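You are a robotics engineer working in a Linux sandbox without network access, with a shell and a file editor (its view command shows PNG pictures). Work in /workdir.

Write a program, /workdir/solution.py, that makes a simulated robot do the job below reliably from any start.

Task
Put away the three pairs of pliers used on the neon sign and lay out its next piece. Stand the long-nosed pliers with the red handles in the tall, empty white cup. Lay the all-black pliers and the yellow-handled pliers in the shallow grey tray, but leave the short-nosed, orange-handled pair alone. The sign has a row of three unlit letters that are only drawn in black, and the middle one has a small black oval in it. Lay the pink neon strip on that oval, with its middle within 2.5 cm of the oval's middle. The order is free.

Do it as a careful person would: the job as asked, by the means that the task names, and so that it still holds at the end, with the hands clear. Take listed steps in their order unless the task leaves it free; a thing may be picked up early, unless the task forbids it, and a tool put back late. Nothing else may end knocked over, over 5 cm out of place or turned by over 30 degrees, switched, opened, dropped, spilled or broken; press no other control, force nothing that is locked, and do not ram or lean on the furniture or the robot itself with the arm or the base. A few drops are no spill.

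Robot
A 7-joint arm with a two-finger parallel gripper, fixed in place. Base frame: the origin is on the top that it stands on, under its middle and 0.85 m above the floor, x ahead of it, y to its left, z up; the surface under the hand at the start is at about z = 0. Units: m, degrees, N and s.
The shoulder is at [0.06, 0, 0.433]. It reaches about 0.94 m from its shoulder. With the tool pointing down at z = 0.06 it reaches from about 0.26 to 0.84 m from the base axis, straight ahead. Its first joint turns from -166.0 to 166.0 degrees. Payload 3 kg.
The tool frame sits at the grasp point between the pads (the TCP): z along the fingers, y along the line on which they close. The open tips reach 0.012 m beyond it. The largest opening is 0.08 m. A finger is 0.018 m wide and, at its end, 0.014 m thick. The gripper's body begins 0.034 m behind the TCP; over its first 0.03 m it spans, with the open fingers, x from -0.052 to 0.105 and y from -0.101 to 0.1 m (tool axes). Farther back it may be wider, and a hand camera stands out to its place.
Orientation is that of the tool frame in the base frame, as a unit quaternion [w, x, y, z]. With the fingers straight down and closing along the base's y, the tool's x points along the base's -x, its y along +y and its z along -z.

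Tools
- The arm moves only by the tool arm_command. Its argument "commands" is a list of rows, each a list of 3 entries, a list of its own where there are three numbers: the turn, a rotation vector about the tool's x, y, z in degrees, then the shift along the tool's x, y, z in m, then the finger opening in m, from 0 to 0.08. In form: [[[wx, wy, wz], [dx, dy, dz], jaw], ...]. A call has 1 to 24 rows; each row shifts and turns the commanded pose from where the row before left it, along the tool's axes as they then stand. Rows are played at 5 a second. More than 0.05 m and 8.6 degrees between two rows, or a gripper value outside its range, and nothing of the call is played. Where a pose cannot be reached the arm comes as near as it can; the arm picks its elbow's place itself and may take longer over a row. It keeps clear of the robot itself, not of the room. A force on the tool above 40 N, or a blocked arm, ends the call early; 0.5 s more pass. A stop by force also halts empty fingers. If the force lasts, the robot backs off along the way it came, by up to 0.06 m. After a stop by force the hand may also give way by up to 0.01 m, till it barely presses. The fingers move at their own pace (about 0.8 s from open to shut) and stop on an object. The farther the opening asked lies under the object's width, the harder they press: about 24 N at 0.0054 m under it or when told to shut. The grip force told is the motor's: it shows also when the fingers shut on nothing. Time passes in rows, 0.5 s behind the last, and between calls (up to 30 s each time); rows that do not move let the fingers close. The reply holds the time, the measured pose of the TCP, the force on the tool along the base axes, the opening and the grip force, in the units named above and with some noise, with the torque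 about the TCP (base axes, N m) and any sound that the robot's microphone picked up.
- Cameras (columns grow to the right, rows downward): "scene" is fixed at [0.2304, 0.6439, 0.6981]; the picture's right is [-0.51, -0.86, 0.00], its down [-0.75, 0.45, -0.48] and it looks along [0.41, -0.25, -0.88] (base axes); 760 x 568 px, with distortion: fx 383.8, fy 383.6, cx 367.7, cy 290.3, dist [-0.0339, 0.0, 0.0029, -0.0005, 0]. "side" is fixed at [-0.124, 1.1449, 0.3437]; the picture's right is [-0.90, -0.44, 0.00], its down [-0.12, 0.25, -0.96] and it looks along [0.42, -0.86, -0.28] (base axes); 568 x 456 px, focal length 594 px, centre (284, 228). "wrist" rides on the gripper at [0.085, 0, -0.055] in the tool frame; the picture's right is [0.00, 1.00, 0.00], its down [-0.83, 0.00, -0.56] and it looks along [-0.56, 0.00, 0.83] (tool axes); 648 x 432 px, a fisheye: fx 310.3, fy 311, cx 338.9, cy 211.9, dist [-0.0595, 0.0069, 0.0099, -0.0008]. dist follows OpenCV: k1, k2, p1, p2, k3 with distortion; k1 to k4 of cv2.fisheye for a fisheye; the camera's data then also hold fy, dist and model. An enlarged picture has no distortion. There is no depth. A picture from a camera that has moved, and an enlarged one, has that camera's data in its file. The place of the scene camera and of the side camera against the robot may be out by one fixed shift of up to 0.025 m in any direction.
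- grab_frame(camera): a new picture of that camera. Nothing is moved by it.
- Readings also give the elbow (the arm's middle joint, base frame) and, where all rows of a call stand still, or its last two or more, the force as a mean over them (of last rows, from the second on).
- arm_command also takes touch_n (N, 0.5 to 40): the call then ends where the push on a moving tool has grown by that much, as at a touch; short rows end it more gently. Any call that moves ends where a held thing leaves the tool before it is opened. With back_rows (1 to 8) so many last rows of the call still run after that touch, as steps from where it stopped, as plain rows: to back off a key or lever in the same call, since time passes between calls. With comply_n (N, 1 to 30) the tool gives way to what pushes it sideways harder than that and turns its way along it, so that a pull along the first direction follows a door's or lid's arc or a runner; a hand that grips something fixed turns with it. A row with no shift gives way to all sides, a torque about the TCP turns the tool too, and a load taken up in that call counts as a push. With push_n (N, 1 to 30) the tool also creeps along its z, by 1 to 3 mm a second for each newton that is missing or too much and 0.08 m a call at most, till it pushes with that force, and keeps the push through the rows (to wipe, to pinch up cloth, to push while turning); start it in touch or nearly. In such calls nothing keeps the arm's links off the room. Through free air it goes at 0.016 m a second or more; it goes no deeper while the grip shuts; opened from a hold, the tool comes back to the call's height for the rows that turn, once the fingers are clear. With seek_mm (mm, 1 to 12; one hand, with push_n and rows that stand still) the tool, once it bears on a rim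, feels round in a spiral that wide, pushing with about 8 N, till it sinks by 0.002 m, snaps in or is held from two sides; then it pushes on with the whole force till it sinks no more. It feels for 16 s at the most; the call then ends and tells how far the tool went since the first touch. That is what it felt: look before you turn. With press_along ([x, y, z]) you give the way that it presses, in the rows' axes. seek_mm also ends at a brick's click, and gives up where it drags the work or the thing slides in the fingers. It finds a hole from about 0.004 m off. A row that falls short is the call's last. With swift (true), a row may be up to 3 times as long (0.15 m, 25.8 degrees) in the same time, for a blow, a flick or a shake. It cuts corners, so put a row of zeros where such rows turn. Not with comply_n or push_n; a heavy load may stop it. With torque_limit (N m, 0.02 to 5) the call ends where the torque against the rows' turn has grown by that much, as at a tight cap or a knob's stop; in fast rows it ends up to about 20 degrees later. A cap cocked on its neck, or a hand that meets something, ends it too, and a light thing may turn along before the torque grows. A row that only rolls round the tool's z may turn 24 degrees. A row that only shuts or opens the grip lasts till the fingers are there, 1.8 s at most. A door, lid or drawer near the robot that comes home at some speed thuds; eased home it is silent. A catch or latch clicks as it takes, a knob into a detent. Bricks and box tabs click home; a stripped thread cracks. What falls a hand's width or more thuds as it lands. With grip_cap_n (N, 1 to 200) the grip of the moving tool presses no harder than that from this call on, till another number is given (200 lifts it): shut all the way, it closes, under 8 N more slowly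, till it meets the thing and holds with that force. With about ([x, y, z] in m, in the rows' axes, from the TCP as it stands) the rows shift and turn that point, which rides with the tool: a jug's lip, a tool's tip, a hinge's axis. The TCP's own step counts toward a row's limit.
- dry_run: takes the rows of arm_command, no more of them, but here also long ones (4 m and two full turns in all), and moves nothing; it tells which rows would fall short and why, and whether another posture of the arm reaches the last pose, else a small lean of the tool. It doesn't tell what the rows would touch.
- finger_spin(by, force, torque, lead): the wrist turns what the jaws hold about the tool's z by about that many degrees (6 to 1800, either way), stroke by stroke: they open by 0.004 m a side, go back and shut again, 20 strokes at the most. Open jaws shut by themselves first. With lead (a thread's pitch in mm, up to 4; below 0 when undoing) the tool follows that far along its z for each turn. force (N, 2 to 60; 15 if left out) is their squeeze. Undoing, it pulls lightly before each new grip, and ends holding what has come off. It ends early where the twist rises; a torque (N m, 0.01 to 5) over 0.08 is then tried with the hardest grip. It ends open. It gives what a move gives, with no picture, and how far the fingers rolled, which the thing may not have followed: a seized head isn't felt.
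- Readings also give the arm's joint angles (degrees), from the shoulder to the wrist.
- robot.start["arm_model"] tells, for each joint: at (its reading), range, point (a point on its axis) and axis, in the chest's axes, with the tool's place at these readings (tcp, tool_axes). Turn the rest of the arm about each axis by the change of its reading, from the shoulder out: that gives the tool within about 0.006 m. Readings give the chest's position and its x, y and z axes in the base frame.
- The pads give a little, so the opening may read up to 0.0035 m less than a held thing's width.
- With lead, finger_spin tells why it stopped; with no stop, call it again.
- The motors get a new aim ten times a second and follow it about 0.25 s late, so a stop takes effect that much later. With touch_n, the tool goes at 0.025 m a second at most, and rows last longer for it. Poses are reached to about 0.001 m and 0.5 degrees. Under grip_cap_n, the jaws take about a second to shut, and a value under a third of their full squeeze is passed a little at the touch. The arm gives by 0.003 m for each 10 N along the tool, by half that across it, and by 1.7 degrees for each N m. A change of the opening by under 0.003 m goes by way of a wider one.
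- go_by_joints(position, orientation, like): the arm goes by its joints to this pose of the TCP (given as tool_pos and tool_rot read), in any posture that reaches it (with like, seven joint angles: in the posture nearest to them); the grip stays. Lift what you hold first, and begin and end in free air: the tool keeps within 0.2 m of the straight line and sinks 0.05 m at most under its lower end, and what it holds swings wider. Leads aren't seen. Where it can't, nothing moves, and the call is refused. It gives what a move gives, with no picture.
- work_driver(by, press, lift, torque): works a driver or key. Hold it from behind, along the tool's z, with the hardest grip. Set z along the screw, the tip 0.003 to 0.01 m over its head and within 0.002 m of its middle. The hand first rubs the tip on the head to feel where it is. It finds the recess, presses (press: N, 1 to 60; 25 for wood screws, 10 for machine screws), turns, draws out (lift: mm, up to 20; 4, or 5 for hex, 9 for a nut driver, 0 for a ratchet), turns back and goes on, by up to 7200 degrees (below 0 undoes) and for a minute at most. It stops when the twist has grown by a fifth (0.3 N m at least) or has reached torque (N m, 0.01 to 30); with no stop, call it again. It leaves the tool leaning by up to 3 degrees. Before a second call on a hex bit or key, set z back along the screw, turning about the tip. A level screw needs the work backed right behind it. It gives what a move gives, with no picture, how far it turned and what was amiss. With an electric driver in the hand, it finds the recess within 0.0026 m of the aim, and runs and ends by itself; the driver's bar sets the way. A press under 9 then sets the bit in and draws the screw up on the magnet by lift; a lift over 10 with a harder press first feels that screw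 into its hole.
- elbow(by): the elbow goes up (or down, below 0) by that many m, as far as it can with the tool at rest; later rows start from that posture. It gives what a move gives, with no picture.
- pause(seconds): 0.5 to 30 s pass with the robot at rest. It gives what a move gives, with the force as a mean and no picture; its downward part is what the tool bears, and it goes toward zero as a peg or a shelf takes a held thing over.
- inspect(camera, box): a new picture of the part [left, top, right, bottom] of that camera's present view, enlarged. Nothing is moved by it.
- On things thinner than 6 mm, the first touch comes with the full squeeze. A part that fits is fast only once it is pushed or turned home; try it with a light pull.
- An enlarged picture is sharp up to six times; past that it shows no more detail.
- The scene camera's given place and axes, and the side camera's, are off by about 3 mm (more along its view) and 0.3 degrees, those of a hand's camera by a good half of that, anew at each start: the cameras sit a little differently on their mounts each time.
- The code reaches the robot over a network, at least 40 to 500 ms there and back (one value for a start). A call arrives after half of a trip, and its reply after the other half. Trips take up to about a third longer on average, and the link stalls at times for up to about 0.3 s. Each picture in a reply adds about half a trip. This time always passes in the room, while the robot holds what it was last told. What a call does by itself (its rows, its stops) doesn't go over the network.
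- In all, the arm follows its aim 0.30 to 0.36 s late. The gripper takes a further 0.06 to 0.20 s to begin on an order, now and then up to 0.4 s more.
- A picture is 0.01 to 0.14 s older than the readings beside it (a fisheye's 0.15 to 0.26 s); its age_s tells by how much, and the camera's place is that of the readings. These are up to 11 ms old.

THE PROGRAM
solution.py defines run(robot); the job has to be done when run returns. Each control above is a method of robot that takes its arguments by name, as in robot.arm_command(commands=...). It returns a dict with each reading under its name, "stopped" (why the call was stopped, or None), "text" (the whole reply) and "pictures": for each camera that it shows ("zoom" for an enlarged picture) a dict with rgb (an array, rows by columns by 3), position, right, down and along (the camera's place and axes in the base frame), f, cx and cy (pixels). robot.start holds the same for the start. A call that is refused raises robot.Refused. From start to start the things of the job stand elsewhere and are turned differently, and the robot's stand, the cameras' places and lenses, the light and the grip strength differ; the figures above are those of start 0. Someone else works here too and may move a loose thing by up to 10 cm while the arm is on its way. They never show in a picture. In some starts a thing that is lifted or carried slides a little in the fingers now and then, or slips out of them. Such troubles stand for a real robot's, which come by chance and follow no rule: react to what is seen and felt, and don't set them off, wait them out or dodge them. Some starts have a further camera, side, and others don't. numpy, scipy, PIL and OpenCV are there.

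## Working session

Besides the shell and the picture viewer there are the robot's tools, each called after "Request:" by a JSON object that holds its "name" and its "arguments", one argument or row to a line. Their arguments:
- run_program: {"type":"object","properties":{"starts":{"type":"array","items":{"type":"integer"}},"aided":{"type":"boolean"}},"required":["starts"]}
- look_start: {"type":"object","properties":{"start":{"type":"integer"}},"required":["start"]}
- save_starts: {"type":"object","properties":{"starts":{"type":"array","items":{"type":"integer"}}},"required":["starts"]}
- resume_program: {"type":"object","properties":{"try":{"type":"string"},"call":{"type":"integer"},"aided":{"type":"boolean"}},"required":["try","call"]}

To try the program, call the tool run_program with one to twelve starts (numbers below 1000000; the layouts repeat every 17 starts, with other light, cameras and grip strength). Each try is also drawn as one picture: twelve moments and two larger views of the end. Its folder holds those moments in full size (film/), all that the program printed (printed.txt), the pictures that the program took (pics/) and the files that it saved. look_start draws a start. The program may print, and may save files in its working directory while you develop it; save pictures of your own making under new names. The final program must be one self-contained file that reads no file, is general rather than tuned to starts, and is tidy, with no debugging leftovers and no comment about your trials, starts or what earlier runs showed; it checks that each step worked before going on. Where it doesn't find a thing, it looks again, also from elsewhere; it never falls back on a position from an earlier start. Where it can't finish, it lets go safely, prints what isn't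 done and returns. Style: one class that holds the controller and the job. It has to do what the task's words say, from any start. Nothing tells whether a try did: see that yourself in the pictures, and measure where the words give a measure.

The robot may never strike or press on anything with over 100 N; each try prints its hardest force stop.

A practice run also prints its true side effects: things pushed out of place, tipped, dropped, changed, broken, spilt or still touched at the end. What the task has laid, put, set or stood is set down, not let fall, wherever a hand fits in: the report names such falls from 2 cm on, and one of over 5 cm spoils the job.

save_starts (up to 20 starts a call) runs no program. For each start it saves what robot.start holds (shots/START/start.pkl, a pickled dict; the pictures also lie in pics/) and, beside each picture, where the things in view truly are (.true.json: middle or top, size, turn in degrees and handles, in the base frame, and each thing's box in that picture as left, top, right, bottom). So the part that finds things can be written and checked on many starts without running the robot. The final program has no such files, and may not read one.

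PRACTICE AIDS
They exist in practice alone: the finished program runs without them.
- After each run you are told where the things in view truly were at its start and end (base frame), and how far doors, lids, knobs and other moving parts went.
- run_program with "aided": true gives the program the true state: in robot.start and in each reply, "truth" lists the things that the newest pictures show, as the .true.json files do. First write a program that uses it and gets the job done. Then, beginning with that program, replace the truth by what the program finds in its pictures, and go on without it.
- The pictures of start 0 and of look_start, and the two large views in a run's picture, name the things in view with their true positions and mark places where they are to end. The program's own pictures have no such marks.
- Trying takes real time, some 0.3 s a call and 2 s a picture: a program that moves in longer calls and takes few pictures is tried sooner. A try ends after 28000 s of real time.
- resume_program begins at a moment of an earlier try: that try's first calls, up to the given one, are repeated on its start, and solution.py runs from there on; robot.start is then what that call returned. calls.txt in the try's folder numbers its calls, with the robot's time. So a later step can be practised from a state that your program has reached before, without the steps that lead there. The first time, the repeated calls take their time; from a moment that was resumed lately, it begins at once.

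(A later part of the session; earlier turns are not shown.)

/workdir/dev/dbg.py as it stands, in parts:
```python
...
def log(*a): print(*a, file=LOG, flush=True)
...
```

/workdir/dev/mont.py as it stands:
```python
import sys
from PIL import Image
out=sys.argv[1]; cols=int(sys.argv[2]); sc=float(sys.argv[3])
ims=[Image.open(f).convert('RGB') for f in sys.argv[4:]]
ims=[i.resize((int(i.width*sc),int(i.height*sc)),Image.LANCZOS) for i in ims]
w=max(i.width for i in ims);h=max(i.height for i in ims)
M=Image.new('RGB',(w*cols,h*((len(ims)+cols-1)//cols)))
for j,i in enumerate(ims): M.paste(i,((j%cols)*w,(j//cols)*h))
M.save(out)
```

```bash
cd /workdir; cat > dev/lg.sh <<'E'
# usage: lg.sh dir from to
sed -n "${2:-1},${3:-9999}p" /workdir/runs/$1/log.txt | sed -E 's/the force on the tool changed by as much as was asked.*/TOUCH/; s/, /,/g; s/ +/ /g' | cut -c1-130
E
sh dev/lg.sh 008_start11 | grep -v -E '^#[0-9]+ (arm|go_).* w [0-9.]+ *(\[.*)?$' | head -150
```

```text
 TRUE red [0.45,0.106,0.009,-104.0,0.0] rel 0.7311
 TRUE cup [0.159,0.692,0.004,98.0,0.0] rel 1.2501
 TRUE black [0.528,0.093,0.009,87.0,0.0] rel 0.7256
 TRUE tray [0.413,0.75,0.003,90.0,0.0] rel 1.2675
 TRUE yellow [0.578,0.021,0.009,113.0,0.0] rel 0.686
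 TRUE pink [0.397,0.428,0.01,90.0,0.0] rel 0.9825
#3 PIC
 match black 0 0.67 [0.5578,0.004,272.6418,0.0]
 match yellow 0 0.71 [0.5568,0.0437,113.7184,0.0]
 match cup 0 0.43 [0.6248,-0.0788,0.0,0.0]
#6 PIC
 match black 0 0.94 [0.5261,0.1521,87.5557,0.0]
 match yellow 0 0.86 [0.5628,0.0456,109.3805,0.0]
 match red 0 0.95 [0.4539,0.08,258.119,0.0]
 match pink 0 0.56 [0.3978,0.3922,268.4575,0.0]
 match letter 0 0.90 [0.4968,0.2671,89.5207,0.0]
 match cup 0 0.42 [0.3469,-0.3495,0.0,0.0]
#9 PIC
 match black 0 0.90 [0.5272,0.1542,88.3642,0.0]
 match yellow 0 0.88 [0.5647,0.0471,110.6051,0.0]
 match red 0 0.95 [0.4565,0.0805,258.6738,0.0]
 match pink 0 0.88 [0.4,0.4283,89.6884,0.0]
 match letter 0 0.93 [0.4987,0.2691,90.1554,0.0]
 match tray 0 0.55 [0.4138,0.7492,0.3769,0.0]
 match cup 0 0.63 [0.1666,0.6841,0.0,0.0]
#12 PIC
 match pink 0 0.88 [0.4021,0.4305,89.4444,0.0]
 match tray 0 0.65 [0.418,0.7517,0.251,0.0]
 match cup 0 0.85 [0.1609,0.6903,0.0,0.0]
#16 PIC
 match black 0 0.86 [0.525,0.1539,88.373,0.0]
 match yellow 0 0.85 [0.5636,0.0486,109.4807,0.0]
 match red 0 0.93 [0.4538,0.0811,257.9191,0.0]
 GRASP black [-0.05,0.0,20.0,0.0533,0.017]
#20 PIC
 match black 0 0.76 [0.5258,0.1562,87.5917,0.0]
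#23 arm t=48.2 [0.5239,0.1071,0.0186] w 0.0533 stopped in row 8: the force on the tool changed by as much a 
 TRUE black [0.53,0.092,0.009,86.0,0.0] rel 0.0195
 TRUE black [0.53,0.092,0.038,86.0,0.0] rel 0.0195
 TRUE black [0.529,0.092,0.099,86.0,0.0] rel 0.0193
 TRUE black [0.529,0.093,0.13,86.0,0.0] rel 0.0188
 TRUE black [0.376,0.648,0.31,63.0,20.0] rel 0.0186
#31 PIC
 match tray 0 0.59 [0.4152,0.7504,0.234,0.0]
 GAUGE [-0.05,0.0,20.0,0.0495,0.0197] [-0.0512,0.0,19.1284,0.0495,0.019]
 TRUE black [0.397,0.715,0.129,178.0,1.0] rel 0.0192
 TRUE black [0.398,0.715,0.1,178.0,1.0] rel 0.0196
 TRUE black [0.396,0.715,0.027,178.0,1.0] rel 0.0183
#35 arm t=71.5 [0.3832,0.7083,0.0204] w 0.0377 stopped in row 7: the force on the tool changed by as much a 
 TRUE black [0.397,0.715,0.009,178.0,0.0] rel 0.0191
#44 PIC
 match tray 0 0.87 [0.4153,0.7506,180.1524,0.0]
 match black 0 0.85 [0.3378,0.7085,179.3741,0.0]
 DONE? black True
#48 PIC
 match yellow 0 0.84 [0.5645,0.0484,107.6776,0.0]
 match red 0 0.92 [0.4534,0.0799,258.2499,0.0]
 GRASP yellow [-0.035,0.0,20.0,0.0613,0.017]
#52 PIC
 match yellow 0 0.81 [0.5639,0.0524,107.8542,0.0]
#55 arm t=103.6 [0.575,0.0196,0.0246] w 0.0613 stopped in row 6: the force on the tool changed by as much a 
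>>> yellow pliers into the tray: the fingers did not get round it
#64 PIC
 match yellow 0 0.83 [0.5646,0.0487,107.595,0.0]
 match red 0 0.91 [0.4537,0.0802,258.4883,0.0]
 GRASP yellow [-0.043,180.0,20.0,0.0622,0.017]
#68 PIC
 match yellow 0 0.83 [0.5629,0.0496,106.9675,0.0]
#70 arm t=124.8 [0.5778,0.0112,0.0948] w 0.0622 stopped in row 3: the force on the tool changed by as much a 
>>> yellow pliers into the tray: the fingers did not get round it
#78 PIC
 match yellow 0 0.84 [0.5644,0.0486,107.9763,0.0]
 match red 0 0.92 [0.4538,0.0805,258.4986,0.0]
 GRASP yellow [-0.028,0.0,20.0,0.0595,0.017]
#82 PIC
 match yellow 0 0.81 [0.5644,0.0526,107.2662,0.0]
#85 arm t=148.7 [0.5731,0.0249,0.0186] w 0.0595 stopped in row 7: the force on the tool changed by as much a 
 TRUE yellow [0.58,0.021,0.009,112.0,0.0] rel 0.0131
 TRUE yellow [0.579,0.021,0.039,112.0,0.0] rel 0.0132
 TRUE yellow [0.579,0.021,0.1,112.0,0.0] rel 0.0126
 TRUE yellow [0.579,0.021,0.129,112.0,0.0] rel 0.0124
 TRUE yellow [0.375,0.654,0.313,70.0,20.0] rel 0.0135
#93 PIC
 match tray 0 0.69 [0.4151,0.7506,180.2448,0.0]
 GAUGE [-0.028,0.0,20.0,0.0549,0.0195] [-0.029,0.0,19.5655,0.0549,0.0188]
 match black 0 0.78 [0.3346,0.7087,179.4575,0.0]
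 match black 7 0.50 [0.3336,0.7078,263.4408,7.0]
 match black 15 0.48 [0.2969,0.6662,253.9909,15.0]
 match black 25 0.50 [0.3256,0.7074,266.1659,25.0]
 match black 36 0.47 [0.351,0.7136,228.4354,36.0]
 TRUE yellow [0.364,0.787,0.131,-145.0,12.0] rel 0.0132
 TRUE yellow [0.364,0.787,0.102,-145.0,12.0] rel 0.0128
 TRUE yellow [0.363,0.786,0.039,-146.0,12.0] rel 0.0126
#97 arm t=172.5 [0.3614,0.779,0.0233] w 0.0429 stopped in row 8: the force on the tool changed by as much a 
 TRUE cup [0.154,0.7,0.004,100.0,0.0] rel 0.2228
 TRUE yellow [0.364,0.788,0.015,-145.0,10.0] rel 0.0125
 TRUE yellow [0.365,0.788,0.009,-145.0,0.0] rel 0.0181
#106 PIC
 match tray 0 0.88 [0.4159,0.7505,0.3987,0.0]
 match yellow 0 0.78 [0.3435,0.7627,214.7083,0.0]
 DONE? yellow True
#110 PIC
 match red 0 0.92 [0.4538,0.0807,258.2709,0.0]
 GRASP red [-0.087,180.0,25.0,0.0575,0.017]
#114 PIC
 match red 0 0.92 [0.4539,0.0832,258.1255,0.0]
#117 arm t=204.8 [0.4721,0.1682,0.0188] w 0.0581 stopped in row 8: the force on the tool changed by as much a 
 TRUE red [0.452,0.104,0.009,-103.0,0.0] rel 0.0682
 TRUE red [0.452,0.104,0.039,-103.0,0.0] rel 0.0684
 TRUE red [0.452,0.105,0.099,-103.0,0.0] rel 0.0677
 TRUE red [0.452,0.104,0.23,-103.0,0.0] rel 0.0683
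 TRUE red [0.146,0.623,0.324,-99.0,15.0] rel 0.0675
#125 PIC
 match cup 0 0.47 [0.1543,0.6986,0.0,0.0]
 TRUE red [0.151,0.617,0.324,-99.0,15.0] rel 0.0679
#128 PIC
 match cup 0 0.56 [0.1562,0.6983,0.0,0.0]
 GAUGE [-0.087,180.0,25.0,0.0523,0.0199] [-0.0859,180.0,9.5949,0.0523,0.0189]
 TRUE red [0.149,0.694,0.261,168.0,99.0] rel 0.0678
 TRUE red [0.149,0.693,0.158,171.0,99.0] rel 0.0676
#132 PIC
 match cup 0 0.22 [0.1692,0.7113,0.0,0.0]
 TRUE red [0.15,0.694,0.261,168.0,98.0] rel 0.0677
>>> red pliers into the cup: the nose did not go into the cup
 TRUE red [0.14,0.631,0.322,-99.0,15.0] rel 0.0681
#136 PIC
 match cup 0 0.34 [0.2895,0.7326,0.0,0.0]
 TRUE red [0.172,0.666,0.322,-54.0,6.0] rel 0.0685
#139 PIC
 match cup 0 0.39 [-0.0112,0.7928,0.0,0.0]
 TRUE red [0.415,-0.347,0.522,134.0,6.0] rel 0.0685
#142 PIC
 match cup 0 0.44 [0.6228,-0.0786,0.0,0.0]
 TRUE red [0.557,0.006,0.522,180.0,6.0] rel 0.0683
#145 PIC
 match cup 0 0.41 [0.346,-0.3479,0.0,0.0]
 TRUE red [0.408,0.355,0.522,-135.0,6.0] rel 0.0676
#148 PIC
 match cup 0 0.65 [0.1613,0.6926,0.0,0.0]
 TRUE red [0.055,0.497,0.522,-89.0,6.0] rel 0.0677
#151 PIC
 match cup 0 0.41 [0.1547,0.6988,0.0,0.0]
 TRUE red [0.148,0.625,0.323,-97.0,16.0] rel 0.0675
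#154 PIC
 match cup 0 0.54 [0.1557,0.698,0.0,0.0]
 GAUGE [-0.0859,180.0,9.5949,0.0523,0.0189] [-0.0787,180.0,-1.1983,0.0523,0.0147]
 TRUE red [0.138,0.698,0.258,162.0,110.0] rel 0.0681
#156 arm t=275.0 [0.1705,0.6936,0.2736] w 0.0403 stopped in row 12: the force on the tool changed by as much 
 TRUE red [0.138,0.699,0.215,162.0,110.0] rel 0.0672
 TRUE red [0.138,0.698,0.258,161.0,110.0] rel 0.0681
```

View /workdir/runs/008_start11/film.png

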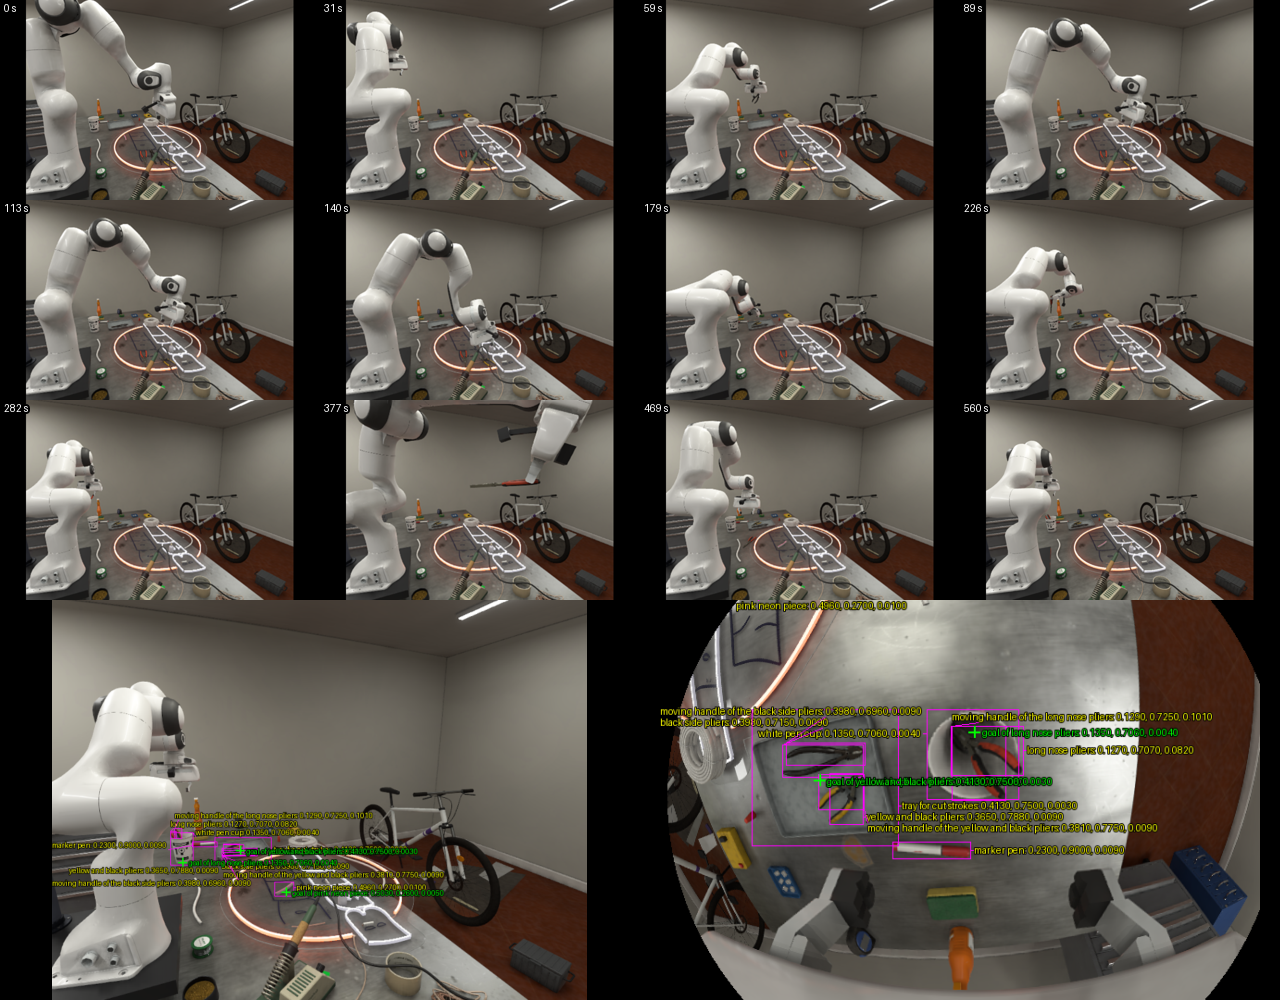

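```bash
cd /workdir/dev; ls ../runs/008_start11/pics/*zoom.png | head -30 | xargs -n1 basename | tr '\n' ' '; P=../runs/008_start11/pics; Z=($(ls $P/*zoom.png)); Y=($(ls ../runs/008_start0/pics/*zoom.png)); python3 mont.py a.png 4 0.6 ${Z[6]} ${Z[14]} ${Z[18]} ${Z[20]} ${Z[9]} ${Z[11]} ${Y[6]} ${Y[7]}; cd ..; sh dev/lg.sh 008_start0 | grep -v -E '^#[0-9]+ (arm|go_).* w [0-9.]+ *(\[.*)?$' | grep -E -B3 -A1 'stopped|>>>' | grep -v TRUE | head -70;  sh dev/lg.sh 008_start11 | grep -B8 -A8 'slipped'
```

```text
003_zoom.png 007_zoom.png 011_zoom.png 015_zoom.png 020_zoom.png 025_zoom.png 039_zoom.png 056_zoom.png 061_zoom.png 066_zoom.png 081_zoom.png 086_zoom.png 098_zoom.png 103_zoom.png 116_zoom.png 131_zoom.png 136_zoom.png 140_zoom.png 153_zoom.png 156_zoom.png 161_zoom.png 166_zoom.png 169_zoom.png 173_zoom.png 176_zoom.png 179_zoom.png 182_zoom.png 186_zoom.png 193_zoom.png 196_zoom.png  GRASP black [-0.058,0.0,0.0,0.0563,0.017]
#20 PIC
 match black 0 0.72 [0.5263,0.051,87.7549,0.0]
#23 arm t=52.2 [0.5255,-0.0069,0.0164] w 0.0559 stopped in row 8: the force on the tool changed by as much a 
--
#85 PIC
 match tray 0 0.27 [0.8379,0.3097,89.4735,0.0]
>>> black pliers into the tray: nothing like the tray one was found
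#89 arm t=155.5 [0.5242,-0.0065,0.0171] w 0.043 stopped in row 7: the force on the tool changed by as much a 
--
 GRASP yellow [-0.052,0.0,0.0,0.0628,0.017]
#102 PIC
 match yellow 0 0.74 [0.5649,-0.0468,106.8884,0.0]
#105 arm t=181.4 [0.5805,-0.0969,0.0269] w 0.0627 stopped in row 5: the force on the tool changed by as much a 
>>> yellow pliers into the tray: the fingers did not get round it
#114 PIC
--
 GRASP yellow [-0.062,0.0,0.0,0.0668,0.017]
#118 PIC
 match yellow 0 0.74 [0.5658,-0.0462,106.3374,0.0]
#121 arm t=207.6 [0.5836,-0.1054,0.0267] w 0.0667 stopped in row 6: the force on the tool changed by as much a 
>>> yellow pliers into the tray: the fingers did not get round it
#131 PIC
--
 GRASP yellow [-0.043,180.0,0.0,0.0562,0.017]
#135 PIC
 match yellow 0 0.85 [0.5634,-0.0503,105.823,0.0]
#138 arm t=235.1 [0.5753,-0.0912,0.0248] w 0.0557 stopped in row 6: the force on the tool changed by as much a 
>>> yellow pliers into the tray: the fingers did not get round it
#148 PIC
--
 GRASP yellow [-0.043,0.0,0.0,0.0622,0.017]
#152 PIC
 match yellow 0 0.75 [0.5563,-0.0475,109.6138,0.0]
#155 arm t=262.7 [0.57,-0.0882,0.0167] w 0.0627 stopped in row 8: the force on the tool passed its limit at 
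--
#229 PIC
 match tray 0 0.30 [0.8386,0.2702,90.4656,0.0]
>>> yellow pliers into the tray: nothing like the tray one was found
#233 arm t=383.9 [0.5714,-0.0881,0.0167] w 0.0471 stopped in row 7: the force on the tool changed by as much a 
--
 GRASP red [-0.087,180.0,25.0,0.0575,0.017]
#246 PIC
 match red 0 0.92 [0.4538,-0.0165,258.324,0.0]
#249 arm t=407.5 [0.4715,0.0692,0.0194] w 0.0578 stopped in row 7: the force on the tool changed by as much a 
--
#330 PIC
 match cup 0 0.12 [0.1529,0.5002,0.0,0.0]
>>> red pliers into the cup: the nose did not go into the cup
--
#338 PIC
 match cup 0 0.15 [0.1606,0.4966,0.0,0.0]
>>> red pliers into the cup: the nose did not go into the cup
--
#364 PIC
 match cup 0 0.08 [0.1641,0.4862,0.0,0.0]
>>> red pliers into the cup: the nose did not go into the cup
--
#372 PIC
 match cup 0 0.10 [0.1481,0.5,0.0,0.0]
>>> red pliers into the cup: the nose did not go into the cup
--
#401 PIC
 match cup 0 0.09 [0.1614,0.4881,0.0,0.0]
>>> red pliers into the cup: the nose did not go into the cup
--
#427 PIC
 match cup 0 0.09 [0.1613,0.4895,0.0,0.0]
>>> red pliers into the cup: the nose did not go into the cup
#431 arm t=709.9 [0.472,0.0683,0.0649] w 0.0002 stopped in row 6: the held thing left the tool; the commande 
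 match cup 0 0.44 [0.6251,-0.0796,0.0,0.0]
#209 go_ t=381.1 [0.6226,0.0004,0.5398] w 0.0404 [-0.5,14.7,0.5,80.7,0.2,104.4,0.3]
 TRUE red [0.557,0.005,0.52,-180.0,7.0] rel 0.0687
#211 PIC
 match cup 0 0.43 [0.3466,-0.3483,0.0,0.0]
#212 go_ t=384.9 [0.4584,0.3963,0.5407] w 0.0 the held thing left the tool; the commanded pose is now the [43.5,14.8,1.8,80.3,-0.8
 TRUE red [0.247,0.407,0.092,-108.0,61.0] rel 0.4961
 TRUE pink [0.424,0.434,0.01,68.0,0.0] rel 0.5331
>>> red pliers into the cup: it slipped out of the fingers
#213 arm t=387.1 [0.4594,0.3963,0.5404] w 0.0797 
 TRUE red [0.26,0.421,0.005,-126.0,6.0] rel 0.5719
#214 go_ t=389.0 [0.4172,0.4496,0.2489] w 0.0797 [50.1,28.5,1.6,103.9,-0.8,67.6,0.5]
#216 PIC
 match pink 0 0.87 [0.4281,0.4351,66.5455,0.0]
 GRASP pink [0.0,0.0,0.0,0.024,0.017]
#217 go_ t=392.7 [0.4276,0.4352,0.1099] w 0.0797 [50.1,36.6,-0.2,120.1,0.5,23.4,-17.0]
#219 PIC
```

View /workdir/dev/a.png

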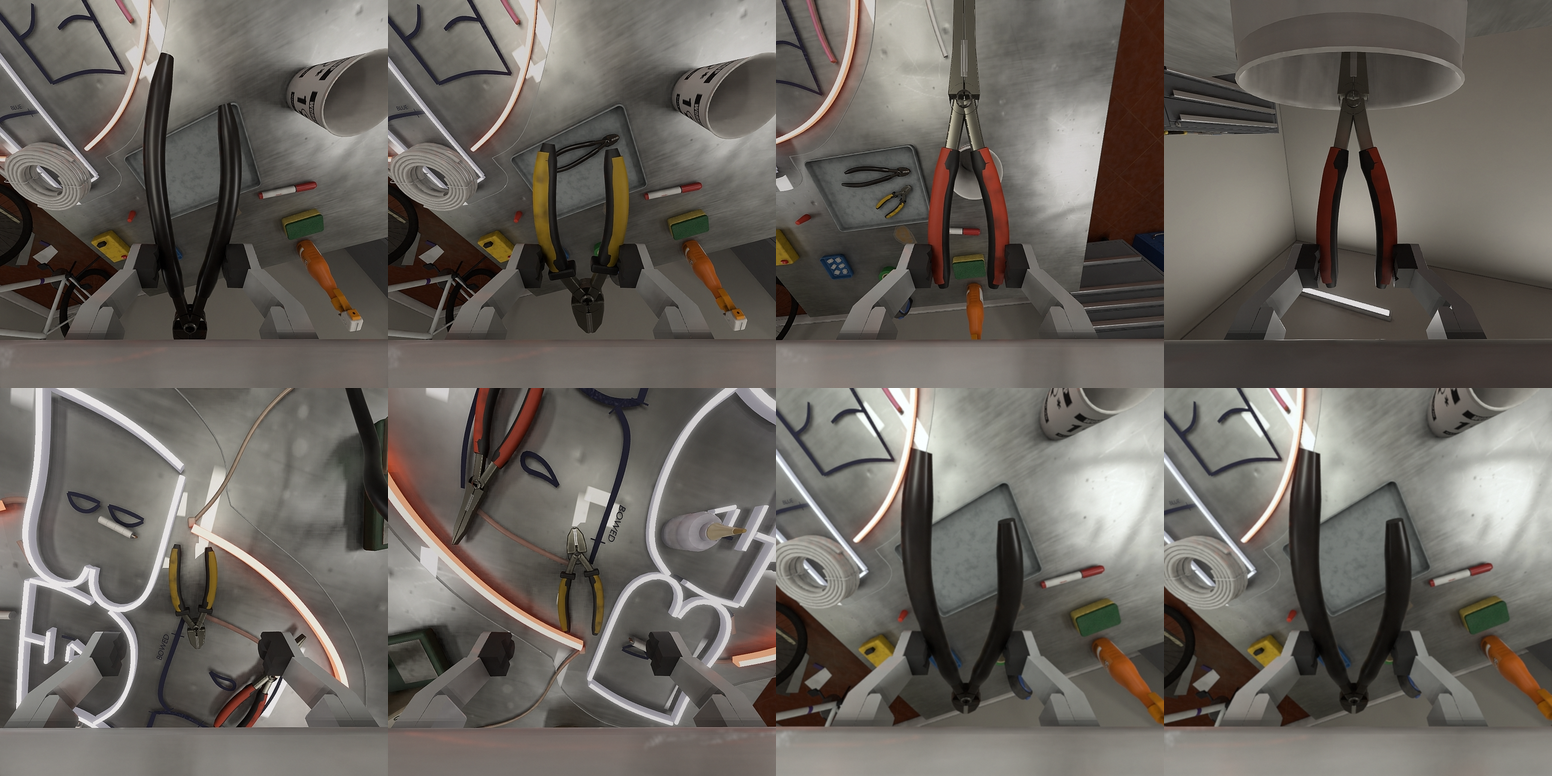

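```bash
cd /workdir; head -5 runs/008_start11/calls.txt | cut -c1-250; grep -n -i 'stop' runs/008_start11/calls.txt | head -8 | cut -c1-220; sh dev/lg.sh 008_start11 | grep -A4 '^#6[6-9]'| head -12;  sh dev/lg.sh 008_start0 | grep 'TRUE red' | awk '{print $5}' | tr '\n' ' '; sh dev/lg.sh 008_start0 | tail -32 | head -14
```

```text
1 2.9 s go_by_joints
2 4.0 s pause
3 4.1 s inspect
4 10.0 s go_by_joints
5 11.1 s pause
#66 arm t=120.3 [0.5781,0.0093,0.1118] w 0.0797 
#68 PIC
 match yellow 0 0.83 [0.5629,0.0496,106.9675,0.0]
#69 arm t=123.4 [0.5767,0.0091,0.1033] w 0.0622 
#70 arm t=124.8 [0.5778,0.0112,0.0948] w 0.0622 stopped in row 3: the force on the tool changed by as much a 
#71 arm t=125.8 [0.5783,0.0112,0.0961] w 0.0622 
#72 arm t=127.2 [0.5783,0.0111,0.0961] w 0.0622 
#73 arm t=128.5 [0.5775,0.0102,0.1151] w 0.0622 
0.6658 0.0689 0.0684 0.0684 0.0688 0.0679 0.0679 0.068 0.0682 0.0684 0.0687 0.0687 0.0689 0.0688 0.0686 0.0685 0.0689 0.0685 0.0693 0.0688 0.0691 0.0702 0.0704 0.0703 0.0703 0.0703 0.0709 0.071 0.0713 0.0715 0.0716 0.0713 0.0715 0.0721 0.072 0.0714 0.0723 0.0719 0.072 0.0718 0.072 0.072 0.0713 0.0715 0.0724 0.0719 0.0727 0.0733 0.0733 0.0726 0.0732 0.0738 0.0733 0.0731 0.0734 0.0731 0.0735 0.0732 0.0735 0.0731 0.0733 0.0739 0.0737 0.0747 0.0744 0.0737 0.0735 0.0748 0.0741 0.0747 0.0742 0.0744 0.0737 0.0818  self.see_to(name)
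 ~~~~~~~~~~~^^^^^^
 File "solution.py",line 684,in see_to
 self.put_back()
 ~~~~~~~~~~~~~^^
 File "solution.py",line 649,in put_back
 self.lower(place + 0.005 * UP,axes,3)
 ~~~~~~~~~~^^^^^^^^^^^^^^^^^^^^^^^^^^^^^
 File "solution.py",line 260,in lower
 if not self.slide(goal,axes,step,touch=force):
 ~~~~~~~~~~^^^^^^^^^^^^^^^^^^^^^^^^^^^^^^^
 File "solution.py",line 223,in slide
 self.take(self.robot.arm_command(commands=rows[k:k + 24],**guard))
 ~~~~~~~~~^^^^^^^^^^^^^^^^^^^^^^^^^^^^^^^^^^^^^^^^^^^^^^^^^^^^^^^^^^
```

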